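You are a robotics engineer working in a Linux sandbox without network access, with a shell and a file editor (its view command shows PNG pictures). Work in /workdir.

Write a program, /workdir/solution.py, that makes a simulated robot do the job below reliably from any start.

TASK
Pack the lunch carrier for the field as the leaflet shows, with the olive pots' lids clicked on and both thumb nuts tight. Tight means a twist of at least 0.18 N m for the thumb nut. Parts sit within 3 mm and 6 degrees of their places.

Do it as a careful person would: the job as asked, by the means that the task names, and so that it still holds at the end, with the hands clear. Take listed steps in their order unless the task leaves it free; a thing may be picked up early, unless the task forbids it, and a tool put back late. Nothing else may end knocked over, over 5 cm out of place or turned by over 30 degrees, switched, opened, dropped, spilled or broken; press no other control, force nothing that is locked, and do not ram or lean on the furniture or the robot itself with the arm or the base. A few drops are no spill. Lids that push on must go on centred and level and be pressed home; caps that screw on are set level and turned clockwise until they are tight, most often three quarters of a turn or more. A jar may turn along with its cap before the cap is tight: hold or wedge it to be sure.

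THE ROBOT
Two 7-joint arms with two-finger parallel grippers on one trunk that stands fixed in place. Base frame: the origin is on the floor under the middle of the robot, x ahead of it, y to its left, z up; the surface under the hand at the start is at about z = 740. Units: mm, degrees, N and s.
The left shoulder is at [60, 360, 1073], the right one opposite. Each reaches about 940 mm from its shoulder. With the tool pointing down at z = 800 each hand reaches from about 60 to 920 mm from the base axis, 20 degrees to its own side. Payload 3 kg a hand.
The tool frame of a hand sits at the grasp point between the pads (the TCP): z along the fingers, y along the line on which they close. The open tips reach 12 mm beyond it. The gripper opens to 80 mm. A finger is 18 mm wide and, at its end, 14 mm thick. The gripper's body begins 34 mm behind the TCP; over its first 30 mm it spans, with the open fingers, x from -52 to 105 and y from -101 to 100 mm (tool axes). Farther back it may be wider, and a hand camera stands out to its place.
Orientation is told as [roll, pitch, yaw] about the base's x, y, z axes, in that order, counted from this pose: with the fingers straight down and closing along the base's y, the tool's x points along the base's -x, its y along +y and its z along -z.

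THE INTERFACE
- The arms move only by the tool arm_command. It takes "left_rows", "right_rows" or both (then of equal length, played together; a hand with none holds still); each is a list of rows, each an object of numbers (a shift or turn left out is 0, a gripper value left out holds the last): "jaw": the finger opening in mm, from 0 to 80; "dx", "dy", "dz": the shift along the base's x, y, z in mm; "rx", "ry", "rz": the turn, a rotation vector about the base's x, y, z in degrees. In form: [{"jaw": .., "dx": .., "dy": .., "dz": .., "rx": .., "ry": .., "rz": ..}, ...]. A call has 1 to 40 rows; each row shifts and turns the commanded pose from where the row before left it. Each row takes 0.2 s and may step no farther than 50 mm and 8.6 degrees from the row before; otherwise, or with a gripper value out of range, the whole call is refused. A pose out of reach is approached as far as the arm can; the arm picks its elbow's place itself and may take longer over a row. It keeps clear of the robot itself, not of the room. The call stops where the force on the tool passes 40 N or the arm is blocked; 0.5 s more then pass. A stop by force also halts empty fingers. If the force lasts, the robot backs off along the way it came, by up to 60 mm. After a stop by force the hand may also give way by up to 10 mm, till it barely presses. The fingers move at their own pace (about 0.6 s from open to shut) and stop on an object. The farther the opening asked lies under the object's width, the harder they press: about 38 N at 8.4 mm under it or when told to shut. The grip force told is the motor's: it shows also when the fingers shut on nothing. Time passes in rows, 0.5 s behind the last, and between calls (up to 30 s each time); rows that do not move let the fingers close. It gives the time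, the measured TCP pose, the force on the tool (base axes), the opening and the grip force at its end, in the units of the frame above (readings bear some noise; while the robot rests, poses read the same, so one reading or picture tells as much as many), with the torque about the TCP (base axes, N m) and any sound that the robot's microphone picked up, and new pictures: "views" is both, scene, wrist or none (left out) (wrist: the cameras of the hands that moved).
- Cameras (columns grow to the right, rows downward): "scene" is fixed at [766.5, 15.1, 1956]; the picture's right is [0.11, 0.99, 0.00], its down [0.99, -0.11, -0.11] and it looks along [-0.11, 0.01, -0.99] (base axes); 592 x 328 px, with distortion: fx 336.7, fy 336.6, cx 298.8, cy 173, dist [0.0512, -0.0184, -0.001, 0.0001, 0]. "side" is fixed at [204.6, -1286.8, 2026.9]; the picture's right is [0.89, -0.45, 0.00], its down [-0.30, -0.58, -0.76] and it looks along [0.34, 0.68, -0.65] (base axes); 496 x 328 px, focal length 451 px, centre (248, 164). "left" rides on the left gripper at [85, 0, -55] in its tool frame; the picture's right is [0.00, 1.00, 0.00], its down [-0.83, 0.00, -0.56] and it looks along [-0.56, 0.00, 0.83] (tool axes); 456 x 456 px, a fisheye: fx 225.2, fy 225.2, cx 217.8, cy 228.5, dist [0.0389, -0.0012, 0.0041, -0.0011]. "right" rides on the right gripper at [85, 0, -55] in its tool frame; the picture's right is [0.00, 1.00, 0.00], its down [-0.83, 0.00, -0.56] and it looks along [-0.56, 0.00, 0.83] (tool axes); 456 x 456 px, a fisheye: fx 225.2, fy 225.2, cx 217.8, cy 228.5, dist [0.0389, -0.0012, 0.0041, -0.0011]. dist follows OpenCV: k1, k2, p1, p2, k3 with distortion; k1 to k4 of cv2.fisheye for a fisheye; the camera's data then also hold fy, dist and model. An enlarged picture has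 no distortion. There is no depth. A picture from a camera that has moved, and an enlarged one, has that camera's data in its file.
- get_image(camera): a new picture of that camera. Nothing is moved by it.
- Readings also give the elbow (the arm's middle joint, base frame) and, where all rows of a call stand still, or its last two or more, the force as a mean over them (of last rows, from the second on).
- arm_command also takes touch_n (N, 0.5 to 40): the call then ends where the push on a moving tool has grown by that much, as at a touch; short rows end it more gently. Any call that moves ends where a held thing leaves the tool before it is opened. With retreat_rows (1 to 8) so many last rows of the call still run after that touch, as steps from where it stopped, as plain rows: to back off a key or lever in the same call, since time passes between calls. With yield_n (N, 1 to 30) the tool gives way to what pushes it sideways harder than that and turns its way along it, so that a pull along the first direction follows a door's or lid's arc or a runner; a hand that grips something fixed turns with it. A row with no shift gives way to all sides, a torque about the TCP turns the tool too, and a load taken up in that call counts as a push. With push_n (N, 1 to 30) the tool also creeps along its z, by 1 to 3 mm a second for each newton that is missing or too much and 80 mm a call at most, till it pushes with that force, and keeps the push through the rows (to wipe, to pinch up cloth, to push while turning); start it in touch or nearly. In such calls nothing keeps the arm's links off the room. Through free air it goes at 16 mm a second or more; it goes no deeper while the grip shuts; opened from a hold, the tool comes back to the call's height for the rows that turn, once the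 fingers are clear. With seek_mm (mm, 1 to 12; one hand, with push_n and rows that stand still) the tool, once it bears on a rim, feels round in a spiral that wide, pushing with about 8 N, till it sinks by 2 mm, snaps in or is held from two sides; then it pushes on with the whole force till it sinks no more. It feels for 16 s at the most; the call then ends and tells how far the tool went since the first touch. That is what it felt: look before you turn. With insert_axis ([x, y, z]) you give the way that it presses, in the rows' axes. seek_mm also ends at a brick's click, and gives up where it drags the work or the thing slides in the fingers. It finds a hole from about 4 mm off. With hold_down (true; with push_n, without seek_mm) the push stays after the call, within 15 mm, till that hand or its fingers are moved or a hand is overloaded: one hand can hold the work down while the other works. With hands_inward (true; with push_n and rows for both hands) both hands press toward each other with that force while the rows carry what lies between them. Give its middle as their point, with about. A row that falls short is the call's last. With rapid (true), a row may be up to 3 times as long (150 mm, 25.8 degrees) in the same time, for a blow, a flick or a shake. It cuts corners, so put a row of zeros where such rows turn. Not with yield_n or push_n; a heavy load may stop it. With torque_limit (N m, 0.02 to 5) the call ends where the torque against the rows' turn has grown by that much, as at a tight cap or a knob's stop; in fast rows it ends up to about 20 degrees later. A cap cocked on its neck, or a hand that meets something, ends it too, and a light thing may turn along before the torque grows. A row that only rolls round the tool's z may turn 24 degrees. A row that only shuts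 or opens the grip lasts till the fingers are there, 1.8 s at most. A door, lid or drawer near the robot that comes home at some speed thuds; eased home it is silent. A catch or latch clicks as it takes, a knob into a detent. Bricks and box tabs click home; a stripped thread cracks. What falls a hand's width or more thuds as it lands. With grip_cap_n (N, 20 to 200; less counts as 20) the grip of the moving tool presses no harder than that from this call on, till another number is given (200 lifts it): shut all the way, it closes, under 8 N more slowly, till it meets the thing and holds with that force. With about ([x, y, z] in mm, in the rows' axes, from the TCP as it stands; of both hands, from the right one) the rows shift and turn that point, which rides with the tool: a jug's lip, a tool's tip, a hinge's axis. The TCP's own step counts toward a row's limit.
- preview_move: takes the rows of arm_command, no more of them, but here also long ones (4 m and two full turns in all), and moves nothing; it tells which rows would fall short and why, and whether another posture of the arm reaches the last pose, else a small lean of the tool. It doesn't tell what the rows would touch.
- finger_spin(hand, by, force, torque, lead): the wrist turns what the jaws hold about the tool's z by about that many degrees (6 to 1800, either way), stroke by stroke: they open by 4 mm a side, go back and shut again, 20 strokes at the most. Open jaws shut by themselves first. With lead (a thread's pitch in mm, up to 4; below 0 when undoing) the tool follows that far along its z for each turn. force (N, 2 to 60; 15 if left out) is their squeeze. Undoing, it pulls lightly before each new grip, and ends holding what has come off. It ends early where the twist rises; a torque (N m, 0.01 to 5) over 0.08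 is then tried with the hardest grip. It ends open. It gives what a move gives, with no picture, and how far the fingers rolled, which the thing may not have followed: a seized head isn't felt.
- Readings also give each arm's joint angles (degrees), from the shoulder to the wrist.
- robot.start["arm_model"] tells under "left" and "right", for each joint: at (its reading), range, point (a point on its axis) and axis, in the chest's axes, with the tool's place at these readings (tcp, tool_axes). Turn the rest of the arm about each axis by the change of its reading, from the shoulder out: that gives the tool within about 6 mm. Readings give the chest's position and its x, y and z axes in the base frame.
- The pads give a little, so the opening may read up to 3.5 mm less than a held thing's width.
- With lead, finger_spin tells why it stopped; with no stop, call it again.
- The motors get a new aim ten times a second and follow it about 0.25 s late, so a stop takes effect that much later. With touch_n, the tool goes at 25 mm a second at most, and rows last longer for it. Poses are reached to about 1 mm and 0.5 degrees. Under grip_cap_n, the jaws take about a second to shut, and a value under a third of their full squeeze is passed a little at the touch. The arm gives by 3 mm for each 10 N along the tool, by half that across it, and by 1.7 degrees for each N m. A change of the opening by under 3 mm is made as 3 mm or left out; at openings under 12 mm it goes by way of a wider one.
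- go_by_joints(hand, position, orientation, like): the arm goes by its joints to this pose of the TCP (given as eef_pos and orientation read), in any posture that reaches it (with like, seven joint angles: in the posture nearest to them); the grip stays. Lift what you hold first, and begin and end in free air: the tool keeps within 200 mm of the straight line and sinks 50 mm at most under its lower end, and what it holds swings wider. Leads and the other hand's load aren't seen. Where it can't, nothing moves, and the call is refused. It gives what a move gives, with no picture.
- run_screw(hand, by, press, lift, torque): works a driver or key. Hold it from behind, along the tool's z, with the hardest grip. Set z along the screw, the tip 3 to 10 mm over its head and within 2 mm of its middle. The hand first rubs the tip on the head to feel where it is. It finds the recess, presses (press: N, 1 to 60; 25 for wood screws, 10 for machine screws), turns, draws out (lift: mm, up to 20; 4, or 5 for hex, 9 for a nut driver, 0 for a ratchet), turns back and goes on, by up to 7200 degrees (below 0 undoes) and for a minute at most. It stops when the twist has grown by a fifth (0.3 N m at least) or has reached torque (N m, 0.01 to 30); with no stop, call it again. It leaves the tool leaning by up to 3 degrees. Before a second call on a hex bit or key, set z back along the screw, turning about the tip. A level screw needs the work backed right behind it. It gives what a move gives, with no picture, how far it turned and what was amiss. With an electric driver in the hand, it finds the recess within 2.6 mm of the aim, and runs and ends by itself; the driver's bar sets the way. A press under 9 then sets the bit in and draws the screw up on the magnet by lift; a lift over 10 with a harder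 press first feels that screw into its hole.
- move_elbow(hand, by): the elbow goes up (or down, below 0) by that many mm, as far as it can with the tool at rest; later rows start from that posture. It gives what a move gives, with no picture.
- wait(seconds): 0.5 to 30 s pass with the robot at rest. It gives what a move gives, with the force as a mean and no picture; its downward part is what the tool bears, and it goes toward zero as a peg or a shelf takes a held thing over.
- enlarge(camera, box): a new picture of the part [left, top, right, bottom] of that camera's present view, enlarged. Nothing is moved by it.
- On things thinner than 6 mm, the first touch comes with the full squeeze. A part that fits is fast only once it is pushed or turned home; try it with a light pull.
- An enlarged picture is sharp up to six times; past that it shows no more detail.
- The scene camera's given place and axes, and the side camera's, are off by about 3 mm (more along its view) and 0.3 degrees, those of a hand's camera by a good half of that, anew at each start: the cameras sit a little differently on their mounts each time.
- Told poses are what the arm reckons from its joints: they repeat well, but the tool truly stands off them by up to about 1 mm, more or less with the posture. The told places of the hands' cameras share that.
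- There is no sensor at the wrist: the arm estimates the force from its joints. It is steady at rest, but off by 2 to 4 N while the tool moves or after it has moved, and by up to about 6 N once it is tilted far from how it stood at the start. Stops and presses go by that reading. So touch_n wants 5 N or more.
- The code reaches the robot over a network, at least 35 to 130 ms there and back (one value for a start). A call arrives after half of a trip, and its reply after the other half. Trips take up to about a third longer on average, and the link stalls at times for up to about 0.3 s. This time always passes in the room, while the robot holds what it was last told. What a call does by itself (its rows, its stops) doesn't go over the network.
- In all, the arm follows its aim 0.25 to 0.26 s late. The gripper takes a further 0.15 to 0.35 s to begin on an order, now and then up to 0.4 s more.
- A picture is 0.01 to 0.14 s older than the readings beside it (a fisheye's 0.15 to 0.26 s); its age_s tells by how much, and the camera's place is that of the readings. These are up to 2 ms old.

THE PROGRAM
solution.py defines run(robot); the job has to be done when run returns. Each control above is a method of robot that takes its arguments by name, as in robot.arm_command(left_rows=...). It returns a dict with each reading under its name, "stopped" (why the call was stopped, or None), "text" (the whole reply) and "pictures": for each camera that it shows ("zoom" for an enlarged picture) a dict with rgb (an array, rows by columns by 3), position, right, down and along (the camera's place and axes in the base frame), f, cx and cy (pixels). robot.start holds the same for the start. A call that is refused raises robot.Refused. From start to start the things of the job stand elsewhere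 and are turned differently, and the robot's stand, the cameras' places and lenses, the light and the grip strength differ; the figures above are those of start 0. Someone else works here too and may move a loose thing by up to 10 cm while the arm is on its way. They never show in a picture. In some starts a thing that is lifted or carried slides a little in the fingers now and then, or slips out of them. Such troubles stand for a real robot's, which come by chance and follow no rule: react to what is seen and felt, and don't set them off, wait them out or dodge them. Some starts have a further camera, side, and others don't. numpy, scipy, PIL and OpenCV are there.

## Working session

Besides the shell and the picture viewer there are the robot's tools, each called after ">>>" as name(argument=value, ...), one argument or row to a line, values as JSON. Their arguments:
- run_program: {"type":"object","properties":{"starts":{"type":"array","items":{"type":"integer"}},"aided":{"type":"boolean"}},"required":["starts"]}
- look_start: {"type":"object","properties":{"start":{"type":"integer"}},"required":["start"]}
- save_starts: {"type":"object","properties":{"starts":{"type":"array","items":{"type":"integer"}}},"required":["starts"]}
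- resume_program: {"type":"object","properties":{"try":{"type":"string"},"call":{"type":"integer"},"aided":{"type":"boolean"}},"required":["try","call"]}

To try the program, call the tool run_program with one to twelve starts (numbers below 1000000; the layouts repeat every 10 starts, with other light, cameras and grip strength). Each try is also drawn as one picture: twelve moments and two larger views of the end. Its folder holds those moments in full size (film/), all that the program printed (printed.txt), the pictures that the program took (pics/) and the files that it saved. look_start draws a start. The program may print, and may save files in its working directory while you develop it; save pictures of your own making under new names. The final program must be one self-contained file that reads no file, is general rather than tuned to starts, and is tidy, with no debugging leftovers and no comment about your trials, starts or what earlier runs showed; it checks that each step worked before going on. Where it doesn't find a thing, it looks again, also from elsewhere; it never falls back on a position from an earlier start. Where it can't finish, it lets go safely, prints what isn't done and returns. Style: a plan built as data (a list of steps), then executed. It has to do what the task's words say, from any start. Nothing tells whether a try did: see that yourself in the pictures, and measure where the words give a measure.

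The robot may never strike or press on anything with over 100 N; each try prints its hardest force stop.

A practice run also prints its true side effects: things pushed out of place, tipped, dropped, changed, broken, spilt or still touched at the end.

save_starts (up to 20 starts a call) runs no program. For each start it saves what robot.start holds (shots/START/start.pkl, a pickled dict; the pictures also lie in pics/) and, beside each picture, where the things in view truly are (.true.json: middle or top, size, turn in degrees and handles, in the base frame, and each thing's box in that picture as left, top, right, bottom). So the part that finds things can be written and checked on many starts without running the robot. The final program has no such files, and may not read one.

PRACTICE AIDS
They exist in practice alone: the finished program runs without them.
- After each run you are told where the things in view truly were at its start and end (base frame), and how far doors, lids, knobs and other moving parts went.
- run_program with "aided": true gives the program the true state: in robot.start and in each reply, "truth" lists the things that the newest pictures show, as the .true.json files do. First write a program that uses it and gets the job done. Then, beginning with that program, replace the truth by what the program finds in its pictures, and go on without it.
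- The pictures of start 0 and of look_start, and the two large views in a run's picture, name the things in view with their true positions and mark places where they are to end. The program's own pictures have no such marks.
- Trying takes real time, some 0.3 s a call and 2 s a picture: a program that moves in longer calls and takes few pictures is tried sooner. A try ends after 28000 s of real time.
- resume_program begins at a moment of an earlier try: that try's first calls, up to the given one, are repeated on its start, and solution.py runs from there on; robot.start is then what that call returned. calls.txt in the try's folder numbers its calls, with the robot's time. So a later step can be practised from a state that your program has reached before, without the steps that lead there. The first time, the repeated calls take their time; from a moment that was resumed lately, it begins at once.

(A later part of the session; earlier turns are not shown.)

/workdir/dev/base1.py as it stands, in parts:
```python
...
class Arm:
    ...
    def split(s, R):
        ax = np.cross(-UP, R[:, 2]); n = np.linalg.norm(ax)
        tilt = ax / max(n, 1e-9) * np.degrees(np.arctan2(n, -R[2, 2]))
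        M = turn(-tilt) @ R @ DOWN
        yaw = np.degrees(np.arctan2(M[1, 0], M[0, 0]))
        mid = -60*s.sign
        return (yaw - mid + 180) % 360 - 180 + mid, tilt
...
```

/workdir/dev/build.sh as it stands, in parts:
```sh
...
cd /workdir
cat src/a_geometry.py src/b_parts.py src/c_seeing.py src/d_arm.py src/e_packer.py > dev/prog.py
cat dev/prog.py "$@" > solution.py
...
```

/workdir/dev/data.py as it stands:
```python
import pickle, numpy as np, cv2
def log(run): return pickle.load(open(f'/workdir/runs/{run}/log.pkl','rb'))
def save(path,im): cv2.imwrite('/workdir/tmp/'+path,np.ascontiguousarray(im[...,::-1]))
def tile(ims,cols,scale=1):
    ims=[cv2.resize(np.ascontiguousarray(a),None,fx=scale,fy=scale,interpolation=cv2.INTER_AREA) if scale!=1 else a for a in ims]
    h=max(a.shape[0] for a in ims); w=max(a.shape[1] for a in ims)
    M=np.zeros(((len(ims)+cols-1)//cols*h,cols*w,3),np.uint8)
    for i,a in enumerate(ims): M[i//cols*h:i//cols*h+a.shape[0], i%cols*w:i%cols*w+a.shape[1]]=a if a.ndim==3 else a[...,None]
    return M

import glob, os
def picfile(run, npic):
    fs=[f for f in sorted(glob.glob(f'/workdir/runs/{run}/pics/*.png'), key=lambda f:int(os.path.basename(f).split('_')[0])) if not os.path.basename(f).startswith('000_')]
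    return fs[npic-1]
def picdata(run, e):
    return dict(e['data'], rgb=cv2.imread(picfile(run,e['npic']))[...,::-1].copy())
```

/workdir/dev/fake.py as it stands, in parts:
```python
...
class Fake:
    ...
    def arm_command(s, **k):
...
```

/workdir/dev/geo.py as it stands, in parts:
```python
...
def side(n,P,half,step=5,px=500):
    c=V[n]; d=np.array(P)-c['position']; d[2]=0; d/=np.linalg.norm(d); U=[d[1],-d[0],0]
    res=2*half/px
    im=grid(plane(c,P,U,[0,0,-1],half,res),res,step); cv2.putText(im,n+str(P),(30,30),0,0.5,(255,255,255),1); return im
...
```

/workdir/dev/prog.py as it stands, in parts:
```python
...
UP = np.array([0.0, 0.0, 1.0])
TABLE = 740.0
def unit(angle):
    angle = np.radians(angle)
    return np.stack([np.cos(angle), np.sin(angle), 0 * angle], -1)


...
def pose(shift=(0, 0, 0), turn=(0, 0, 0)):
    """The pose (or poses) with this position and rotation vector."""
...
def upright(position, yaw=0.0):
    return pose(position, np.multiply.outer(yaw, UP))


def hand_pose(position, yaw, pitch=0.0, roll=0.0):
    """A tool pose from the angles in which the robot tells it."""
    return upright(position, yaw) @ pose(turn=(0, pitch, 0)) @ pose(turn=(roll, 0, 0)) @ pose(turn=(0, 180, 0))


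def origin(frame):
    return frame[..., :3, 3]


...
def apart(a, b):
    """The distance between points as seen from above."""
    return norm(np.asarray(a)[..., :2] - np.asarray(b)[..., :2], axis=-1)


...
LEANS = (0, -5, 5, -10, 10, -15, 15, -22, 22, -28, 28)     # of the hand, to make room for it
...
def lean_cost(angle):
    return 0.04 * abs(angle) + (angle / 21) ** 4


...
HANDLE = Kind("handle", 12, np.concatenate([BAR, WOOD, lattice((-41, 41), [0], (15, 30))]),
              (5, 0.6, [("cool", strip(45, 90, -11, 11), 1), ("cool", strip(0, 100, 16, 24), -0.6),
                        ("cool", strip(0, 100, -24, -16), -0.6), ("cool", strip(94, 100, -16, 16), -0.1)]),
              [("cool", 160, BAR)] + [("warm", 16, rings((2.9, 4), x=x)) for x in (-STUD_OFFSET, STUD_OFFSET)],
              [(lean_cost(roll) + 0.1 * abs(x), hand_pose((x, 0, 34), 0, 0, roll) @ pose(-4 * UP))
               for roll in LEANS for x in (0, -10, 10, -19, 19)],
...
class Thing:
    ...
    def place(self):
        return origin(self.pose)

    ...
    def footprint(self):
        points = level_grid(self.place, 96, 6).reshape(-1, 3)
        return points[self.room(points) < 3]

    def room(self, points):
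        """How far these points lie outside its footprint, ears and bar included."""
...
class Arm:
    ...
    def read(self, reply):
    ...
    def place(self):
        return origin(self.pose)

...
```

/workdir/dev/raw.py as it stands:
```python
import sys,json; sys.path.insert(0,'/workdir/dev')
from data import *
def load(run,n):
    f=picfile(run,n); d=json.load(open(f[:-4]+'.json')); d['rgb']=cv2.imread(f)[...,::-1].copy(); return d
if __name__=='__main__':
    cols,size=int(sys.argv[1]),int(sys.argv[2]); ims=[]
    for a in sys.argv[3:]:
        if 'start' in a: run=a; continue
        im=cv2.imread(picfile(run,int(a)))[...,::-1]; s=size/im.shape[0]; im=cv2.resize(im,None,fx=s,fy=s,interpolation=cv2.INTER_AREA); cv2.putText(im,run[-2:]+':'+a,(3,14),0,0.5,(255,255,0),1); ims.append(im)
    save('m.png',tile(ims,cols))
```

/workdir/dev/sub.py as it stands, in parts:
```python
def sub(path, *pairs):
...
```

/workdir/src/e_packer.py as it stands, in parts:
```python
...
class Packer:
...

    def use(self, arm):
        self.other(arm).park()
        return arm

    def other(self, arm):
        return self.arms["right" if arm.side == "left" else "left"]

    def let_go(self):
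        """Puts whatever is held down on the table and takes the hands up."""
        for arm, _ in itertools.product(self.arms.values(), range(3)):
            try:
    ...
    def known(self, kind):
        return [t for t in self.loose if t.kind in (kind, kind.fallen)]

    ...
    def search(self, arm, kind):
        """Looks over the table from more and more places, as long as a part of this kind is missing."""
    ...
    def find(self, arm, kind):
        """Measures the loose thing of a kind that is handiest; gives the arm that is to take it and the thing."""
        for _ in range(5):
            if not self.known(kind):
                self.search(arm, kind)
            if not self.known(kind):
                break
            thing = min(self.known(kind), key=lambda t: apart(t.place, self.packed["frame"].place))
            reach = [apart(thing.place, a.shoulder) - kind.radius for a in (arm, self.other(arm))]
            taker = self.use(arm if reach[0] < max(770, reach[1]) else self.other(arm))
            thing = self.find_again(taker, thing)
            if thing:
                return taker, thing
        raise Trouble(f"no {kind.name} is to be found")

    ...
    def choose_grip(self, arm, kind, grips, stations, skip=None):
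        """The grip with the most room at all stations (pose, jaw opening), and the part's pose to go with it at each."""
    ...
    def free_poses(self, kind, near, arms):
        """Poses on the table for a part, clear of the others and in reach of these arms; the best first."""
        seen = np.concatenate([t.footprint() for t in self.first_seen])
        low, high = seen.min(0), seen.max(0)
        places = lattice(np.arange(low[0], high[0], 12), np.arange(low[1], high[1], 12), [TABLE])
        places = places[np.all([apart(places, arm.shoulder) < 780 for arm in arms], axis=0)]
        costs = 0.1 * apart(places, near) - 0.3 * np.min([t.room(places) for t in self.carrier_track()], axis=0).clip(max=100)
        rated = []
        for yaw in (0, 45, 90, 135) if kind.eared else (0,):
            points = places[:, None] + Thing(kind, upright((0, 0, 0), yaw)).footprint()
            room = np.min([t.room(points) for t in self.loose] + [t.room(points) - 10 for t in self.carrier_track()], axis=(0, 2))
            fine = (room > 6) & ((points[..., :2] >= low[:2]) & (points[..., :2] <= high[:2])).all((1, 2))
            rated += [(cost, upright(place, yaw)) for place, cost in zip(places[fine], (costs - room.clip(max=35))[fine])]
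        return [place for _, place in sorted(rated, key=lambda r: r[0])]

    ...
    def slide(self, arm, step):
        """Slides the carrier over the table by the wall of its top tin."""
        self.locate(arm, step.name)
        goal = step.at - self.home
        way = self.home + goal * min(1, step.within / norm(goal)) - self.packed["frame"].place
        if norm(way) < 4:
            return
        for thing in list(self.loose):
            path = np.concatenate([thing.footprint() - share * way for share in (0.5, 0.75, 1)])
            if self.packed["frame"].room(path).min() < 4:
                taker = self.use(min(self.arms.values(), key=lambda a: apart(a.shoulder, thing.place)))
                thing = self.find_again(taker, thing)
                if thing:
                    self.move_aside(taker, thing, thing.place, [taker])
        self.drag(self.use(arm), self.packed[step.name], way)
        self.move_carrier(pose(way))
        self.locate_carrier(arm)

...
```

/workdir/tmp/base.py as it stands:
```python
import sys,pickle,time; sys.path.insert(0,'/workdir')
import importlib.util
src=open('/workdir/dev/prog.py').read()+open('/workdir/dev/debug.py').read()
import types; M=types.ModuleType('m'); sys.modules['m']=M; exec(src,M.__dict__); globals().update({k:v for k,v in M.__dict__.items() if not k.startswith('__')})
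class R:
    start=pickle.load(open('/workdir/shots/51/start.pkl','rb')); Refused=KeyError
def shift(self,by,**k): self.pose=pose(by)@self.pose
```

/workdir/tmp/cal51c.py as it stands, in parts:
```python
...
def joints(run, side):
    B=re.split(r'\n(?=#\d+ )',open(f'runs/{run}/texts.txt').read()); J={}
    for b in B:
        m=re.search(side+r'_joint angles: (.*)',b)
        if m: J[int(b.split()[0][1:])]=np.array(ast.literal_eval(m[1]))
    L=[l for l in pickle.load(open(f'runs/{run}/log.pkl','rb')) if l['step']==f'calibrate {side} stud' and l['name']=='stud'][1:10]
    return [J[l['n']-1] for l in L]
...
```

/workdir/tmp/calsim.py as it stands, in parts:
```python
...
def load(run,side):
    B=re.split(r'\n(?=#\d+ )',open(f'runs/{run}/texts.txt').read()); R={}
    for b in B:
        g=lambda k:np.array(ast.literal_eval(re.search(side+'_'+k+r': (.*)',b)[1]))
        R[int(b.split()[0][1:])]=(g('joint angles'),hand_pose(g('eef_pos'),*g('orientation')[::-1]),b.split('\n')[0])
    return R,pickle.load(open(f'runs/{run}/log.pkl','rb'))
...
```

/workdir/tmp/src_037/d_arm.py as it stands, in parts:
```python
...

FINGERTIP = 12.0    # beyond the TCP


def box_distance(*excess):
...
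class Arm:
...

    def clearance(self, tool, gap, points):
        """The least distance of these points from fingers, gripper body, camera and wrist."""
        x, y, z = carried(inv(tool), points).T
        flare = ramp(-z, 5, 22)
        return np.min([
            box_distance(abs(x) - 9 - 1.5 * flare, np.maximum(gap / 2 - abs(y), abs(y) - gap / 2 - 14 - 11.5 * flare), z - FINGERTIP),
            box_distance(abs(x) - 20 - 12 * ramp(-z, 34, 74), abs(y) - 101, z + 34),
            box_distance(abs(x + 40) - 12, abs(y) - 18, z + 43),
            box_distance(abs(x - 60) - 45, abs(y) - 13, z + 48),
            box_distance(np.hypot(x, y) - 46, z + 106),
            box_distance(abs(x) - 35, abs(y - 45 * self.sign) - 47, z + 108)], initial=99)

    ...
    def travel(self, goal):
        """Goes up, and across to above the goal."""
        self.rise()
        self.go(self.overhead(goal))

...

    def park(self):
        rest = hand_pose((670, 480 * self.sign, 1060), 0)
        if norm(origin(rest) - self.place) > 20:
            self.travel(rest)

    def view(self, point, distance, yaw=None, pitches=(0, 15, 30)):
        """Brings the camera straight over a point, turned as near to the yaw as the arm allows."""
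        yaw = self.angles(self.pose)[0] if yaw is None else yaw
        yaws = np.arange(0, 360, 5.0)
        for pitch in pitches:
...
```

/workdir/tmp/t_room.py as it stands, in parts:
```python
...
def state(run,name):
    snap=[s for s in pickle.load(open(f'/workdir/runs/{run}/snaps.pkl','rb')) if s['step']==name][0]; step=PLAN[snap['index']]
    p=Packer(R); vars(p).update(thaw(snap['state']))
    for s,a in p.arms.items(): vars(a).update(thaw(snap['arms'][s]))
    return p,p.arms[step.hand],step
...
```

View /workdir/runs/038_start77/film.png

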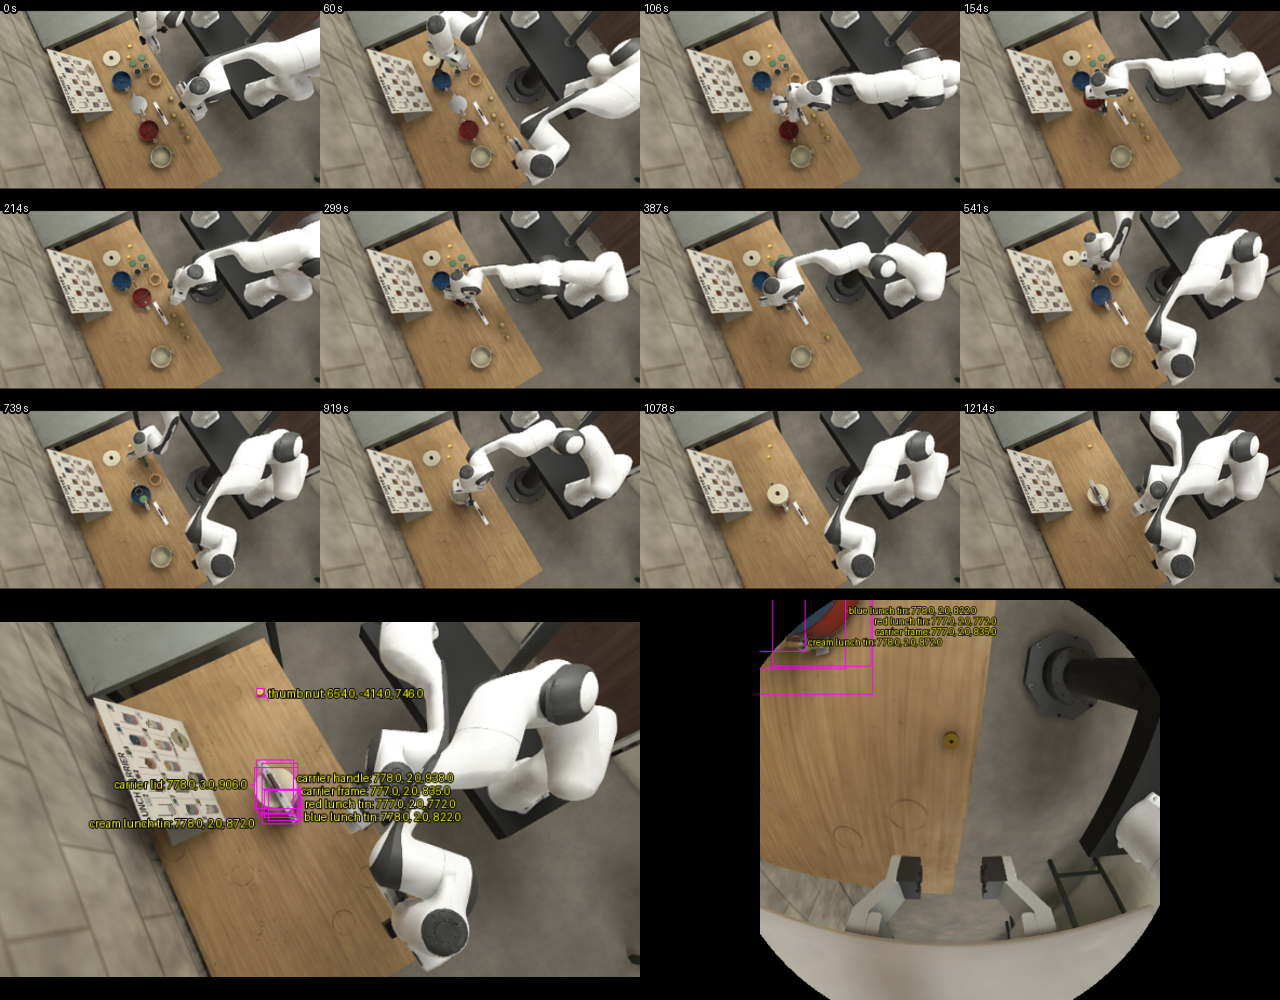

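```bash
cd /workdir && cp solution.py tmp/sol_038.py && cat > solution.py <<'E'
def run(robot):
    r = robot.wait(seconds=0.5)
    for s in ("left", "right"): print(s, r[s+"_eef_pos"], r[s+"_orientation"], r[s+"_joint angles"], r[s+"_elbow"])
    print(robot.preview_move(right_rows=[{"dz": 30}]*3)["text"][:600])
    r = robot.move_elbow(hand="left", by=100)
    print(r["left_joint angles"], r["left_elbow"], r["clock"], r["stopped"])
    print(robot.preview_move(right_rows=[{"dz": 30}]*3)["text"][:600])
E
python3 - <<'E'
import re,glob
for f in sorted(glob.glob('/workdir/runs/03[47]*/texts.txt')):
    B=re.split(r'\n(?=#\d+ )',open(f).read()); out=[]
    for s,sg in (('left',1),('right',-1)):
        ys=[]
        for b in B:
            p=re.search(s+r'_eef_pos: (.*)',b); e=re.search(s+r'_elbow: (.*)',b)
            if p and e:
                p=eval(p[1]); e=eval(e[1])
                if abs(p[1]*sg-480)<5 and abs(p[0]-670)<5: ys.append(e[1]*sg)
        out.append((round(min(ys)),round(max(ys))))
    print(f.split('/')[3],out)
E
```

```text
034_start24 [(212, 469), (215, 454)]
034_start51 [(383, 396), (354, 384)]
034_start52 [(382, 391), (348, 379)]
034_start54 [(379, 403), (347, 386)]
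034_start56 [(384, 405), (358, 388)]
034_start61 [(384, 415), (355, 385)]
034_start62 [(383, 402), (343, 384)]
034_start63 [(375, 397), (359, 385)]
034_start64 [(374, 399), (357, 385)]
034_start65 [(371, 406), (346, 384)]
034_start66 [(384, 402), (364, 385)]
034_start67 [(382, 398), (355, 384)]
037_start24 [(377, 412), (354, 384)]
037_start51 [(384, 405), (358, 388)]
037_start52 [(382, 401), (348, 408)]
037_start54 [(380, 403), (351, 386)]
037_start68 [(383, 404), (356, 392)]
037_start69 [(381, 401), (352, 387)]
037_start70 [(384, 400), (351, 385)]
037_start71 [(380, 397), (337, 391)]
037_start72 [(382, 401), (355, 385)]
037_start73 [(377, 399), (346, 385)]
037_start74 [(375, 404), (353, 386)]
037_start75 [(370, 393), (364, 385)]
```

>>> resume_program(
  try="runs/038_start77",
  call=618,
)

```text
start 77: the program ran to its end; ended at 1193 s after 4 calls; force stops 0; side effects: none; picture: runs/039_start77/film.png
truly, at the start (base frame, mm): carrier frame middle [810.0, 20.0, 835.0], turned -90.0 degrees; red lunch tin middle [826.0, 219.0, 767.0], turned -89.0 degrees; stuffed pepper middle [625.0, 384.0, 759.0], turned -108.0 degrees; stuffed pepper middle [616.0, 295.0, 759.0], turned -65.0 degrees; stuffed pepper middle [632.0, 211.0, 759.0], turned -38.0 degrees; stuffed pepper middle [588.0, 98.0, 759.0], turned -7.0 degrees; blue lunch tin middle [830.0, -180.0, 767.0], turned -90.0 degrees; olive pot middle [626.0, -202.0, 754.0], turned -94.0 degrees; olive pot middle [700.0, -191.0, 754.0], turned -84.0 degrees; cream lunch tin middle [836.0, 402.0, 767.0], turned -6.0 degrees; sesame bread ring middle [617.0, -82.0, 752.0], turned -108.0 degrees; carrier lid middle [819.0, -391.0, 751.0], turned -98.0 degrees; carrier handle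 middle [700.0, 151.0, 761.0], turned -89.0 degrees; olive pot lid middle [620.0, -291.0, 745.0], turned -92.0 degrees; olive pot lid middle [700.0, -280.0, 745.0], turned -90.0 degrees; thumb nut middle [654.0, -414.0, 746.0], turned -87.0 degrees
truly, at the end (base frame, mm): carrier frame middle [777.0, 2.0, 835.0], turned -88.0 degrees; red lunch tin middle [777.0, 2.0, 772.0], turned -88.0 degrees; stuffed pepper middle [749.0, 27.0, 771.0], turned -136.0 degrees; stuffed pepper middle [752.0, -24.0, 771.0], turned -88.0 degrees; stuffed pepper middle [803.0, 28.0, 771.0], turned -46.0 degrees; stuffed pepper middle [804.0, -23.0, 771.0], turned -9.0 degrees; blue lunch tin middle [778.0, 2.0, 822.0], turned -88.0 degrees; olive pot middle [779.0, -30.0, 816.0], turned -87.0 degrees; olive pot middle [775.0, 32.0, 816.0], turned -42.0 degrees; cream lunch tin middle [778.0, 2.0, 872.0], turned -88.0 degrees; sesame bread ring middle [776.0, 2.0, 864.0], turned -99.0 degrees; carrier lid middle [778.0, 3.0, 906.0], turned -55.0 degrees; carrier handle middle [778.0, 2.0, 938.0], turned -88.0 degrees; olive pot lid middle [779.0, -30.0, 828.0], turned -75.0 degrees; olive pot lid middle [775.0, 32.0, 828.0], turned -68.0 degrees; thumb nut middle [654.0, -414.0, 746.0], turned -87.0 degrees
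left [669.7, 478.2, 1060.1] [-0.4, 0.0, -0.1] [-126.4, -49.5, 93.6, 99.5, 50.5, 81.4, -41.5] [271.0, 213.0, 1274.0]
right [571.8, 225.3, 978.8] [0.2, 0.2, 95.1] [38.7, 52.7, 19.2, 53.5, -15.7, 76.2, -40.6] [276.2, -152.0, 1201.8]
right hand would fall short: row 1, 2, 3 (row 1: the arm would meet the other arm; short by 30.0 mm and 0.0 degrees; no clear posture reaches the last pose from here; it does with the tool turned by [12.0, -10.0, 0.0] degrees about the base axes)
[-161.5, -15.3, 147.5, 102.8, 9.5, 64.5, -17.3] [217.1, 354.0, 1359.1] 1193.2 None
every row is in reach
```

```bash
cd /workdir && cat > solution.py <<'E'
def run(robot):
    r = robot.arm_command(right_rows=[{"dy": -40, "dx": 5}] * 12)
    for first in (0, 1):
        try:
            if first: print(robot.move_elbow(hand="left", by=200)["left_joint angles"])
            r = robot.go_by_joints(hand="left", position=[670, 480, 1060], orientation=[0, 0, 0], like=[0, 15, 0, 100, 0, 65, 0])
            print(r["text"][:900]); break
        except robot.Refused as e: print("refused", e)
    print(robot.start.get("arm_model", {}).get("left", {}).get("range"))
E
tail -22 runs/037_start70/texts.txt | grep -E "joint|eef"; python3 - <<'E'
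import re,glob,pickle
s=pickle.load(open('/workdir/shots/51/start.pkl','rb')); print(s['arm_model']['left']['range'], s['arm_model']['left']['at'])
for n in range(20):
    s=pickle.load(open(f'/workdir/shots/{n}/start.pkl','rb')); print(n,s['left_joint angles'][:3],s['right_joint angles'][:3], s['left_eef_pos'], s['right_eef_pos']) if n<10 else 0
for f in sorted(glob.glob('/workdir/runs/03[247]*/texts.txt')):
    B=re.split(r'\n(?=#\d+ )',open(f).read()); out=[]
    for s in ('left','right'):
        J=[eval(m[1]) for b in B for m in [re.search(s+r'_joint angles: (.*)',b)] if m]
        out.append(max(abs(j[2]) for j in J))
    if max(out)>45: print(f.split('/')[3],out)
E
```

```text
    left_eef_pos: [670.3, 478.1, 1060.3]
    left_joint angles: [-6.7, 13.0, -4.5, 103.2, 0.8, 63.5, -11.5]
    right_eef_pos: [669.8, -480.9, 1059.2]
    right_joint angles: [-7.1, 13.2, -4.5, 103.1, 1.4, 63.6, -12.1]
    right joints allow a turn about the tool's z of: [130.0, -200.0]
[[-164.0, 164.0], [-99.0, 99.0], [-164.0, 164.0], [6.0, 174.0], [-164.0, 164.0], [-33.0, 179.0], [-209.0, 119.0]] [5.41, -25.3, 7.53, 142.39, 3.6, 62.77, 10.57]
0 [7.6, -21.2, 8.5] [6.1, 1.4, 4.8] [458.6, 242.8, 1041.8] [595.1, -257.1, 1037.7]
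1 [4.1, 3.7, 3.1] [9.1, -6.4, 5.0] [624.3, 288.9, 1070.7] [555.3, -234.3, 1076.8]
2 [5.6, 5.5, 0.1] [8.2, -1.7, 6.3] [629.6, 303.5, 1047.9] [579.3, -225.5, 1068.1]
3 [2.6, -13.1, 4.6] [9.6, -16.6, 8.4] [514.4, 301.6, 1037.7] [483.0, -219.9, 1056.2]
4 [5.1, 3.8, 3.2] [7.9, 5.6, 4.7] [629.0, 276.9, 1094.1] [624.3, -234.9, 1061.6]
5 [6.2, -21.2, 7.3] [11.4, 7.3, 5.3] [457.2, 263.3, 1026.8] [612.0, -195.4, 1027.2]
6 [4.5, -3.1, 4.2] [5.5, 0.0, 1.9] [557.3, 283.3, 1007.5] [608.7, -289.1, 1093.4]
7 [6.9, -5.5, 6.2] [6.7, 3.5, 4.8] [533.8, 249.3, 1003.2] [589.6, -252.9, 999.5]
8 [5.7, -4.7, 6.8] [10.8, -9.1, 4.9] [571.1, 244.9, 1086.5] [537.1, -224.1, 1079.4]
9 [1.7, -12.2, 5.5] [9.2, 0.5, 4.5] [537.7, 297.2, 1089.9] [590.1, -230.4, 1057.4]
032_start50 [56.6, 43.5]
032_start51 [72.4, 48.9]
032_start52 [146.6, 144.5]
032_start53 [53.3, 39.4]
032_start54 [70.6, 43.2]
032_start55 [66.0, 39.7]
032_start56 [145.2, 146.2]
032_start57 [62.0, 38.9]
032_start58 [51.8, 39.2]
032_start59 [58.5, 41.6]
032_start60 [52.9, 42.8]
032_start61 [94.9, 43.1]
034_start24 [146.4, 145.6]
034_start51 [54.6, 39.0]
034_start54 [64.5, 38.1]
034_start56 [68.7, 37.3]
034_start61 [70.2, 39.6]
034_start62 [58.3, 40.6]
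034_start63 [53.2, 35.1]
034_start64 [59.0, 38.0]
034_start65 [57.6, 38.5]
034_start66 [59.7, 30.7]
034_start67 [55.7, 31.8]
037_start24 [74.4, 36.1]
037_start51 [65.3, 46.4]
037_start52 [60.1, 37.0]
037_start54 [64.2, 37.8]
037_start68 [57.4, 44.2]
037_start69 [60.9, 36.9]
037_start70 [52.9, 37.4]
037_start71 [56.0, 45.0]
037_start72 [59.5, 38.8]
037_start73 [55.3, 38.9]
037_start74 [66.6, 36.7]
037_start75 [52.0, 36.5]
```

>>> resume_program(
  try="runs/038_start77",
  call=618,
)

```text
start 77: the program ran to its end; ended at 1197 s after 2 calls; force stops 0; side effects: none; picture: runs/040_start77/film.png
truly, at the start (base frame, mm): carrier frame middle [810.0, 20.0, 835.0], turned -90.0 degrees; red lunch tin middle [826.0, 219.0, 767.0], turned -89.0 degrees; stuffed pepper middle [625.0, 384.0, 759.0], turned -108.0 degrees; stuffed pepper middle [616.0, 295.0, 759.0], turned -65.0 degrees; stuffed pepper middle [632.0, 211.0, 759.0], turned -38.0 degrees; stuffed pepper middle [588.0, 98.0, 759.0], turned -7.0 degrees; blue lunch tin middle [830.0, -180.0, 767.0], turned -90.0 degrees; olive pot middle [626.0, -202.0, 754.0], turned -94.0 degrees; olive pot middle [700.0, -191.0, 754.0], turned -84.0 degrees; cream lunch tin middle [836.0, 402.0, 767.0], turned -6.0 degrees; sesame bread ring middle [617.0, -82.0, 752.0], turned -108.0 degrees; carrier lid middle [819.0, -391.0, 751.0], turned -98.0 degrees; carrier handle middle [700.0, 151.0, 761.0], turned -89.0 degrees; olive pot lid middle [620.0, -291.0, 745.0], turned -92.0 degrees; olive pot lid middle [700.0, -280.0, 745.0], turned -90.0 degrees; thumb nut middle [654.0, -414.0, 746.0], turned -87.0 degrees
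truly, at the end (base frame, mm): carrier frame middle [777.0, 2.0, 835.0], turned -88.0 degrees; red lunch tin middle [777.0, 2.0, 772.0], turned -88.0 degrees; blue lunch tin middle [778.0, 2.0, 822.0], turned -88.0 degrees; cream lunch tin middle [778.0, 2.0, 872.0], turned -88.0 degrees; carrier lid middle [778.0, 3.0, 906.0], turned -55.0 degrees; carrier handle middle [778.0, 2.0, 938.0], turned -88.0 degrees; thumb nut middle [654.0, -414.0, 746.0], turned -87.0 degrees; thumb nut middle [572.0, 225.0, 746.0], turned -41.0 degrees
clock: 1197.1
left_eef_pos: [670.2, 479.9, 1060.4]
left_orientation: [0.0, 0.0, 0.1]
left_wrist_force: [0.0, -1.0, 0.9]
left_ft_torque: [-0.05, -0.09, 0.07]
left_finger_gap: 25.9
left_finger_force: 0.1
left_joint angles: [-8.2, 13.3, -3.2, 102.8, 0.8, 64.0, -11.6]
left_elbow: [210.1, 385.8, 1362.0]
right_eef_pos: [631.7, -254.9, 978.7]
right_orientation: [0.2, 0.2, 95.2]
right_wrist_force: [1.2, -2.4, -1.3]
right_ft_torque: [0.1, 0.18, 0.06]
right_finger_gap: 32.4
right_finger_force: 0.1
right_joint angles: [-2.6, 12.0, 13.5, 117.7, -3.8, 50.9, -82.1]
right_elbow: [205.0, -346.8, 1364.9]
chest position: [-0.2, -0.0, 1073.0]
chest axes: [[1.0, -0.0001, 0.0], [0.0001, 1.0, 0.0], [0.0, 0.0, 1.0]]
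[[-164.0, 164.0], [-99.0, 99.0], [-164.0, 164.0], [6.0, 174.0], [-164.0, 164.0], [-33.0, 179.0], [-209.0, 119.0]]
```

```bash
cd /workdir/dev && python3 - <<'E'
from sub import sub
sub('d_arm.py',("""    def park(self):
        rest = hand_pose((670, 480 * self.sign, 1060), 0)
        if norm(origin(rest) - self.place) > 20:
            self.travel(rest)
""","""    def park(self):
        \"\"\"Takes the arm out of the other's way, with its shoulder unwound so that the elbow points up.\"\"\"
        rest = [670, 480 * self.sign, 1060]
        if norm(rest - self.place) > 20:
            self.travel(hand_pose(rest, 0))
        if abs(self.joints[2]) > 25:
            with suppress(self.robot.Refused):
                self.read(self.robot.go_by_joints(hand=self.side, position=rest, orientation=[0, 0, 0], like=EASY_POSTURE))
"""),
("""FINGERTIP = 12.0    # beyond the TCP
""","""FINGERTIP = 12.0    # beyond the TCP
EASY_POSTURE = [0, 15, 0, 100, 0, 65, 0]
"""),
("""    def clearance(self, tool, gap, points):""","""    def serves(self, places, margin=0.0):
        \"\"\"Whether these places are within easy reach, and not far into the other arm's side.\"\"\"
        return (apart(places, self.shoulder) < 770 + margin) & (places[..., 1] * self.sign > -130 - margin)

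    def clearance(self, tool, gap, points):"""))
sub('e_packer.py',("""    def use(self, arm):
        self.other(arm).park()
        return arm
""","""    def use(self, arm):
        \"\"\"Makes an arm ready for work: the other one gives way, and a shoulder that has wound round is unwound.\"\"\"
        self.other(arm).park()
        if abs(arm.joints[2]) > 90:
            arm.park()
        return arm

    def nearer_arm(self, thing):
        return min(self.arms.values(), key=lambda arm: apart(arm.shoulder, thing.place))
"""),
("""            reach = [apart(thing.place, a.shoulder) - kind.radius for a in (arm, self.other(arm))]
            taker = self.use(arm if reach[0] < max(770, reach[1]) else self.other(arm))
""","""            taker = self.use(arm if arm.serves(thing.place, kind.radius) else self.nearer_arm(thing))
"""),
("places = places[np.all([apart(places, arm.shoulder) < 780 for arm in arms], axis=0)]","places = places[np.all([arm.serves(places) for arm in arms], axis=0)]"),
("taker = self.use(min(self.arms.values(), key=lambda a: apart(a.shoulder, thing.place)))","taker = self.use(self.nearer_arm(thing))"))
E
cd /workdir && dev/build.sh && cat tmp/t_room.py; grep -h -B3 "has been moved" runs/03[247]*/dbg.txt | grep -c moved;  python3 - <<'E'
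import re,glob
for f in sorted(glob.glob('/workdir/runs/0[23][0-9]*/dbg.txt')):
    T=open(f).read(); step=''
    for l in T.splitlines():
        if l.startswith('=='): step=l[3:].split(' (')[0]; left=False
        if 'left the fingers' in l: left=True
        m=re.search(r"new (\[.*\]) gone (\[.*\])",l)
        if m and not left:
            n,g=eval(m[1]),eval(m[2])
            for a in n:
                for b in g:
                    if a[0]==b[0]: print(f.split('/')[3],step,a[0],b[1:],'->',a[1:],round(((a[1]-b[1])**2+(a[2]-b[2])**2)**.5))
E
```

```text
1330 solution.py
exec(open('/workdir/tmp/base.py').read())
Packer.choose_grip=M._choose
def state(run,name):
    snap=[s for s in pickle.load(open(f'/workdir/runs/{run}/snaps.pkl','rb')) if s['step']==name][0]; step=PLAN[snap['index']]
    p=Packer(R); vars(p).update(thaw(snap['state']))
    for s,a in p.arms.items(): vars(a).update(thaw(snap['arms'][s]))
    return p,p.arms[step.hand],step
if __name__=='__main__':
  for run,name in (('034_start52','put right pot'),('034_start52',"put right pot's lid"),('034_start51',"put left pot's lid"),('034_start65',"put right pot")):
    p,arm,step=state(run,name); kind=step.kind; print(run,name)
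    for (c,g),(pitch,off) in zip(kind.grips,itertools.product(LEANS,(0,-6,6))):
        if pitch not in (0,-5,-10,-15,-22,10): continue
        gap=max(kind.jaws[2:])
        try: _,seat=p.choose_grip(arm,kind,[(0,g)],[(p.seat(step),gap)])
        except Trouble: continue
        r={n:round(float(arm.clearance(seat@g,gap,t.body())),1) for n,t in p.packed.items()}
        if min(r.values())-c>-1.3: print('  ',pitch,off,round(c,1),arm.angles(seat@g).round()[0],{n:v for n,v in r.items() if v<8},round(arm.slack(arm.overhead(seat@g,g))))
9
024_start21 put red tin red tin (891, 228) -> (794, 224) 97
024_start23 put far right pepper pepper (611, 136) -> (597, 192) 58
024_start26 put left nut thumb nut (590, 203) -> (611, 137) 69
024_start27 put right pot's lid pot lid (620, -290) -> (572, -213) 91
028_start32 put near left pepper pepper (609, 353) -> (571, 292) 72
028_start32 put left pot bread (622, -8) -> (622, -23) 15
028_start35 put left pot's lid pot lid (688, -298) -> (773, -276) 88
028_start37 put left nut thumb nut (655, -414) -> (754, -400) 100
030_start28 put far right pepper pepper (656, 118) -> (576, 138) 82
030_start33 put right pot's lid bread (642, -94) -> (642, -109) 15
030_start33 put right pot's lid bread (641, -93) -> (641, -109) 16
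030_start33 put right pot's lid bread (642, -94) -> (641, -109) 15
030_start33 put right pot's lid bread (641, -93) -> (641, -109) 16
030_start41 put red tin red tin (831, 282) -> (803, 217) 71
030_start43 put far right pepper bread (640, -91) -> (635, -108) 18
030_start43 put near left pepper handle (688, -80) -> (729, -133) 67
030_start43 put near left pepper bread (639, -90) -> (636, -107) 17
030_start45 put cream tin bread (634, -82) -> (630, -97) 16
030_start45 put cream tin bread (635, -81) -> (629, -96) 16
030_start45 put cream tin bread (634, -81) -> (628, -96) 16
030_start45 put cream tin bread (634, -82) -> (629, -97) 16
030_start45 put cream tin bread (634, -81) -> (629, -96) 16
030_start46 put blue tin olive pot (699, -205) -> (717, -230) 31
030_start46 put blue tin pot lid (617, -279) -> (615, -306) 27
030_start46 put blue tin olive pot (699, -205) -> (591, -244) 115
030_start47 put red tin red tin (778, 143) -> (766, 101) 44
030_start47 put red tin red tin (766, 101) -> (784, 89) 22
030_start47 put red tin red tin (778, 145) -> (766, 100) 47
030_start47 put red tin red tin (766, 100) -> (782, 86) 21
030_start47 put red tin red tin (778, 144) -> (765, 99) 47
030_start47 put red tin red tin (778, 143) -> (766, 102) 43
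030_start47 put red tin red tin (766, 102) -> (784, 86) 24
030_start47 put red tin red tin (779, 145) -> (766, 101) 46
030_start47 put red tin red tin (766, 101) -> (782, 86) 22
030_start47 put red tin red tin (777, 145) -> (766, 101) 45
030_start47 put red tin red tin (766, 101) -> (785, 89) 22
030_start47 put red tin red tin (778, 145) -> (766, 102) 45
030_start47 put red tin red tin (766, 102) -> (785, 87) 24
030_start47 put red tin red tin (778, 145) -> (766, 101) 46
030_start47 put red tin red tin (779, 145) -> (766, 101) 46
030_start47 put red tin red tin (766, 101) -> (782, 84) 23
030_start47 put red tin red tin (778, 145) -> (766, 101) 46
030_start47 put red tin red tin (766, 101) -> (784, 86) 23
030_start47 put red tin red tin (777, 145) -> (766, 100) 46
030_start47 put red tin red tin (766, 100) -> (783, 88) 21
030_start47 put red tin red tin (778, 144) -> (766, 100) 46
030_start47 put red tin red tin (778, 145) -> (766, 100) 47
030_start47 put red tin red tin (766, 100) -> (783, 86) 22
030_start47 put red tin red tin (779, 145) -> (766, 101) 46
030_start47 put red tin red tin (766, 101) -> (783, 85) 23
030_start47 put red tin red tin (777, 143) -> (765, 101) 44
030_start47 put red tin red tin (765, 101) -> (785, 86) 25
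030_start48 put right pot olive pot (620, -189) -> (691, -164) 75
030_start48 put handle handle (655, 382) -> (651, 359) 23
031_start33 put handle handle (683, 135) -> (670, 80) 57
031_start37 put far left pepper pepper (633, 211) -> (580, 260) 72
031_start40 put right pot olive pot (623, -160) -> (699, -220) 97
031_start42 put left pot's lid pot lid (668, -280) -> (719, -326) 69
031_start46 put right pot olive pot (604, -209) -> (669, -208) 65
032_start50 survey  handle (774, 154) -> (739, 217) 72
032_start51 put left pot's lid thumb nut (607, -340) -> (676, -344) 69
032_start52 put far left pepper handle (710, 165) -> (713, 185) 20
032_start52 put far left pepper handle (713, 185) -> (711, 166) 19
032_start55 slide red tin handle (700, 132) -> (670, 185) 61
032_start58 put far right pepper bread (629, -56) -> (627, -87) 31
032_start60 survey  handle (776, 144) -> (738, 220) 85
032_start60 survey  handle (739, 220) -> (777, 147) 82
032_start60 put red tin handle (777, 147) -> (741, 220) 81
034_start24 put right pot handle (685, 173) -> (688, 188) 15
034_start24 put right pot handle (685, 173) -> (688, 189) 16
034_start24 put right pot handle (685, 173) -> (688, 188) 15
034_start62 put far left pepper pepper (611, 205) -> (643, 164) 52
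034_start63 slide red tin bread (658, -61) -> (600, -34) 64
034_start66 put right pot olive pot (604, -209) -> (669, -162) 80
037_start51 put right pot's lid pot lid (612, -272) -> (704, -295) 95
037_start69 put red tin red tin (830, 220) -> (775, 229) 56
037_start70 survey  handle (775, 151) -> (740, 217) 75
037_start70 survey  handle (741, 219) -> (777, 142) 85
037_start70 put red tin handle (777, 142) -> (740, 220) 86
```

```bash
cd /workdir && cat > tmp/t_dead.py <<'E'
__name__='x'
exec(open('/workdir/tmp/t_room.py').read())
rng=np.random.default_rng(int(sys.argv[1]))
runs=['037_start70','037_start51','037_start72','037_start73','037_start74','037_start75','034_start66','034_start67','037_start68','037_start69']
for name in sys.argv[2:]:
    n=bad=0; t0=time.time(); B=[]
    for run in runs:
        k=0
        for _ in range(200):
            p,arm,step=state(run,name) if _==0 else (p,arm,step); kind=step.kind
            if not p.known(kind): break
            if _==0: thing=min(p.known(kind),key=lambda t:apart(t.place,p.packed['frame'].place)); P=thing.pose.copy()
            thing.pose=pose(rng.uniform(50,100)*unit(rng.uniform(0,360)))@P@upright(0*UP,rng.uniform(-20,20))
            fp=thing.footprint()
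            if fp[:,0].min()<545 or fp[:,0].max()>960 or min(t.room(fp).min() for t in p.loose+[p.packed['frame']] if t is not thing)<0: continue
            k+=1; n+=1
            taker=arm if arm.serves(thing.place,kind.radius) else p.nearer_arm(thing)
            try: p.choose_grip(taker,kind,kind.grips,[(thing.pose,thing.opening)],thing)
            except Trouble:
                bad+=1
                try: p.choose_grip(p.other(taker),kind,kind.grips,[(thing.pose,thing.opening)],thing); o='other ok'
                except Trouble: o=''
                nb=min((t for t in p.loose+[p.packed['frame']] if t is not thing),key=lambda t:t.room(fp).min())
                B.append(f"{run[-2:]}:{thing.place[:2].round().astype(int).tolist()} {nb.kind.name} {nb.room(fp).min()+3:.0f} {o}")
            if k>=10: break
    print(name,bad,'/',n,int(time.time()-t0),'s',B[:8],flush=True)
E
(timeout 550 python3 tmp/t_dead.py 1 "put handle" "put red tin" "put blue tin" "put cream tin" "put bread" "put carrier lid" > tmp/o1.txt 2>&1 &) ; timeout 550 python3 tmp/t_dead.py 1 "put far right pepper" "put left pot" "put left pot's lid" "put left nut"; sleep 20; cat tmp/o1.txt
```

```text
put far right pepper 0 / 100 1 s []
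put left pot 0 / 100 3 s []
put left pot's lid 0 / 100 1 s []
put left nut 0 / 100 0 s []
put handle 7 / 100 1 s ['51:[706, 78] frame 10 ', '73:[698, 64] frame 13 ', '75:[768, 123] frame 18 ', '75:[759, 131] frame 26 ', '67:[672, 71] frame 43 ', '68:[718, 131] frame 51 ', '69:[674, 11] frame 26 ']
put red tin 0 / 100 0 s []
put blue tin 0 / 100 0 s []
put cream tin 0 / 100 0 s []
put bread 0 / 100 3 s []
put carrier lid 0 / 100 0 s []
```

```bash
cd /workdir && cat > tmp/t_dead2.py <<'E'
__name__='x'
exec(open('/workdir/tmp/t_room.py').read())
rng=np.random.default_rng(1)
p,arm,step=state('037_start75','put handle'); thing=p.known(HANDLE)[0]
A=[(lean_cost(r)+0.1*abs(x)+0.02*abs(q), hand_pose((x,0,34),0,q,r)@pose(-4*UP)) for r in LEANS for x in (-19,19) for q in (-28,28)]
B=[(3+0.02*abs(q), hand_pose((x,0,1),0,q)@pose((9*np.sign(q),0,-12))) for x in (-78,78) for q in (0,-15,15,-28,28,45)]
C=[(lean_cost(q), hand_pose((62,0,4),y,q)@pose((9*np.sign(q),0,-12))) for y in range(0,360,15) for q in (0,-15,15,28)]
res=[]
while len(res)<300:
    thing.pose=upright((rng.uniform(600,880),rng.uniform(-60,220),TABLE),rng.choice([rng.uniform(-115,-60),rng.uniform(0,180)]))
    fp=thing.footprint(); r=p.packed['frame'].room(fp).min()
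    if fp[:,0].min()<545 or fp[:,0].max()>930 or r<-2 or r>60: continue
    row=[]
    for G in (HANDLE.grips,A,B,C):
        try: p.choose_grip(arm,HANDLE,G,[(thing.pose,0 if G is C else 32)],thing); row.append(1)
        except Trouble: row.append(0)
    res.append(row)
res=np.array(res); print((res[:,0]==0).sum(),[((res[:,0]==0)&(res[:,i]==0)).sum() for i in (1,2,3)])
E
python3 tmp/t_dead2.py; grep -n "fit handle" runs/037_start75/dbg.txt | tail -5
```

```text
104 [np.int64(68), np.int64(47), np.int64(36)]
191:  #302 p75 fit handle 0.22 at [ 758.2 -127.5  740. ] yaw 80.4 d [ 9.2  -0.63  0.36]
300:  #555 p125 fit handle 0.70 at [741.2 198.7 740. ] yaw 0.7 d [0.03 0.01 0.67]
301:  #556 p126 fit handle 0.74 at [740.9 198.7 740. ] yaw 0.7 d [-0.29 -0.06  0.01]
303:  #560 p127 fit handle 0.56 at [741.9 199.1 740. ] yaw -179.4 d [-0.95 -0.45 -0.05]
307:  #578 p128 fit handle 0.61 at [777.4   5.2 918. ] yaw -87.8 d [-1.02  0.12]
```

```bash
cd /workdir && sed -i 's/    res.append(row)/    res.append(row)\n    if not row[0] and len(res)<150: print(row, thing.place[:2].round(), round(bearing(thing.pose[:3,0])), round(r))/' tmp/t_dead2.py && python3 tmp/t_dead2.py | sort | cut -c1-60 | paste - - ; python3 dev/raw.py 2 500 037_start75 126 127
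```

```text
104 [np.int64(68), np.int64(47), np.int64(36)]	[0, 0, 0, 0] [709. -40.] -73 0
[0, 0, 0, 0] [851.  58.] -83 1	[0, 0, 0, 0] [852.  80.] 96 4
[0, 0, 0, 0] [852. -51.] -98 3	[0, 0, 0, 0] [857. -13.] -91 3
[0, 0, 0, 0] [866.   3.] -106 7	[0, 0, 0, 0] [867. -17.] -87 10
[0, 0, 0, 0] [869.   4.] 98 11	[0, 0, 0, 0] [871.  55.] -89 17
[0, 0, 0, 0] [872.   6.] -94 19	[0, 0, 0, 0] [873. -12.] -81 13
[0, 0, 0, 0] [874.  -5.] 69 16	[0, 0, 0, 0] [874.  34.] -105 7
[0, 0, 0, 0] [874. 112.] -103 7	[0, 0, 0, 0] [875.  56.] -60 31
[0, 0, 0, 0] [876.  49.] -88 23	[0, 0, 0, 0] [877.  72.] 87 18
[0, 0, 0, 1] [690.   4.] 85 9	[0, 0, 0, 1] [702. -44.] -80 5
[0, 0, 0, 1] [780. 127.] 13 13	[0, 0, 0, 1] [861. 113.] -91 10
[0, 0, 0, 1] [865. 122.] -83 27	[0, 0, 0, 1] [869. 132.] -65 59
[0, 0, 0, 1] [870. 121.] -63 57	[0, 0, 0, 1] [870. 127.] 103 42
[0, 0, 1, 0] [718. -53.] 135 3	[0, 0, 1, 0] [721. -59.] 137 1
[0, 0, 1, 0] [869.  92.] -62 44	[0, 0, 1, 1] [669.   1.] -97 28
[0, 0, 1, 1] [672.  25.] -105 28	[0, 0, 1, 1] [679. -30.] -75 25
[0, 0, 1, 1] [685. -50.] -63 30	[0, 0, 1, 1] [694.  70.] 58 27
[0, 0, 1, 1] [705.  68.] -110 12	[0, 0, 1, 1] [707.  81.] 42 16
[0, 0, 1, 1] [752. 115.] 13 7	[0, 0, 1, 1] [820.  92.] 149 5
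[0, 0, 1, 1] [839. 106.] 151 23	[0, 1, 0, 1] [695. -29.] -90 6
[0, 1, 1, 1] [647. -39.] -67 59	[0, 1, 1, 1] [654.  43.] 79 50
[0, 1, 1, 1] [655.   8.] -88 47	[0, 1, 1, 1] [656.  20.] -81 40
[0, 1, 1, 1] [657.  13.] -74 35	[0, 1, 1, 1] [659. -21.] -61 37
[0, 1, 1, 1] [661.  30.] -85 35	[0, 1, 1, 1] [668.  22.] -62 10
[0, 1, 1, 1] [674.  34.] -88 28	[0, 1, 1, 1] [675.   6.] 58 10
[0, 1, 1, 1] [678. -15.] -62 18	[0, 1, 1, 1] [680.   4.] 127 0
[0, 1, 1, 1] [683.  35.] -91 19	[0, 1, 1, 1] [684.  37.] 38 -1
[0, 1, 1, 1] [685.  67.] 73 29	[0, 1, 1, 1] [693. 102.] 54 48
[0, 1, 1, 1] [737. 137.] 19 35	[0, 1, 1, 1] [752. 124.] 23 18
[0, 1, 1, 1] [836. 109.] 114 16	
```

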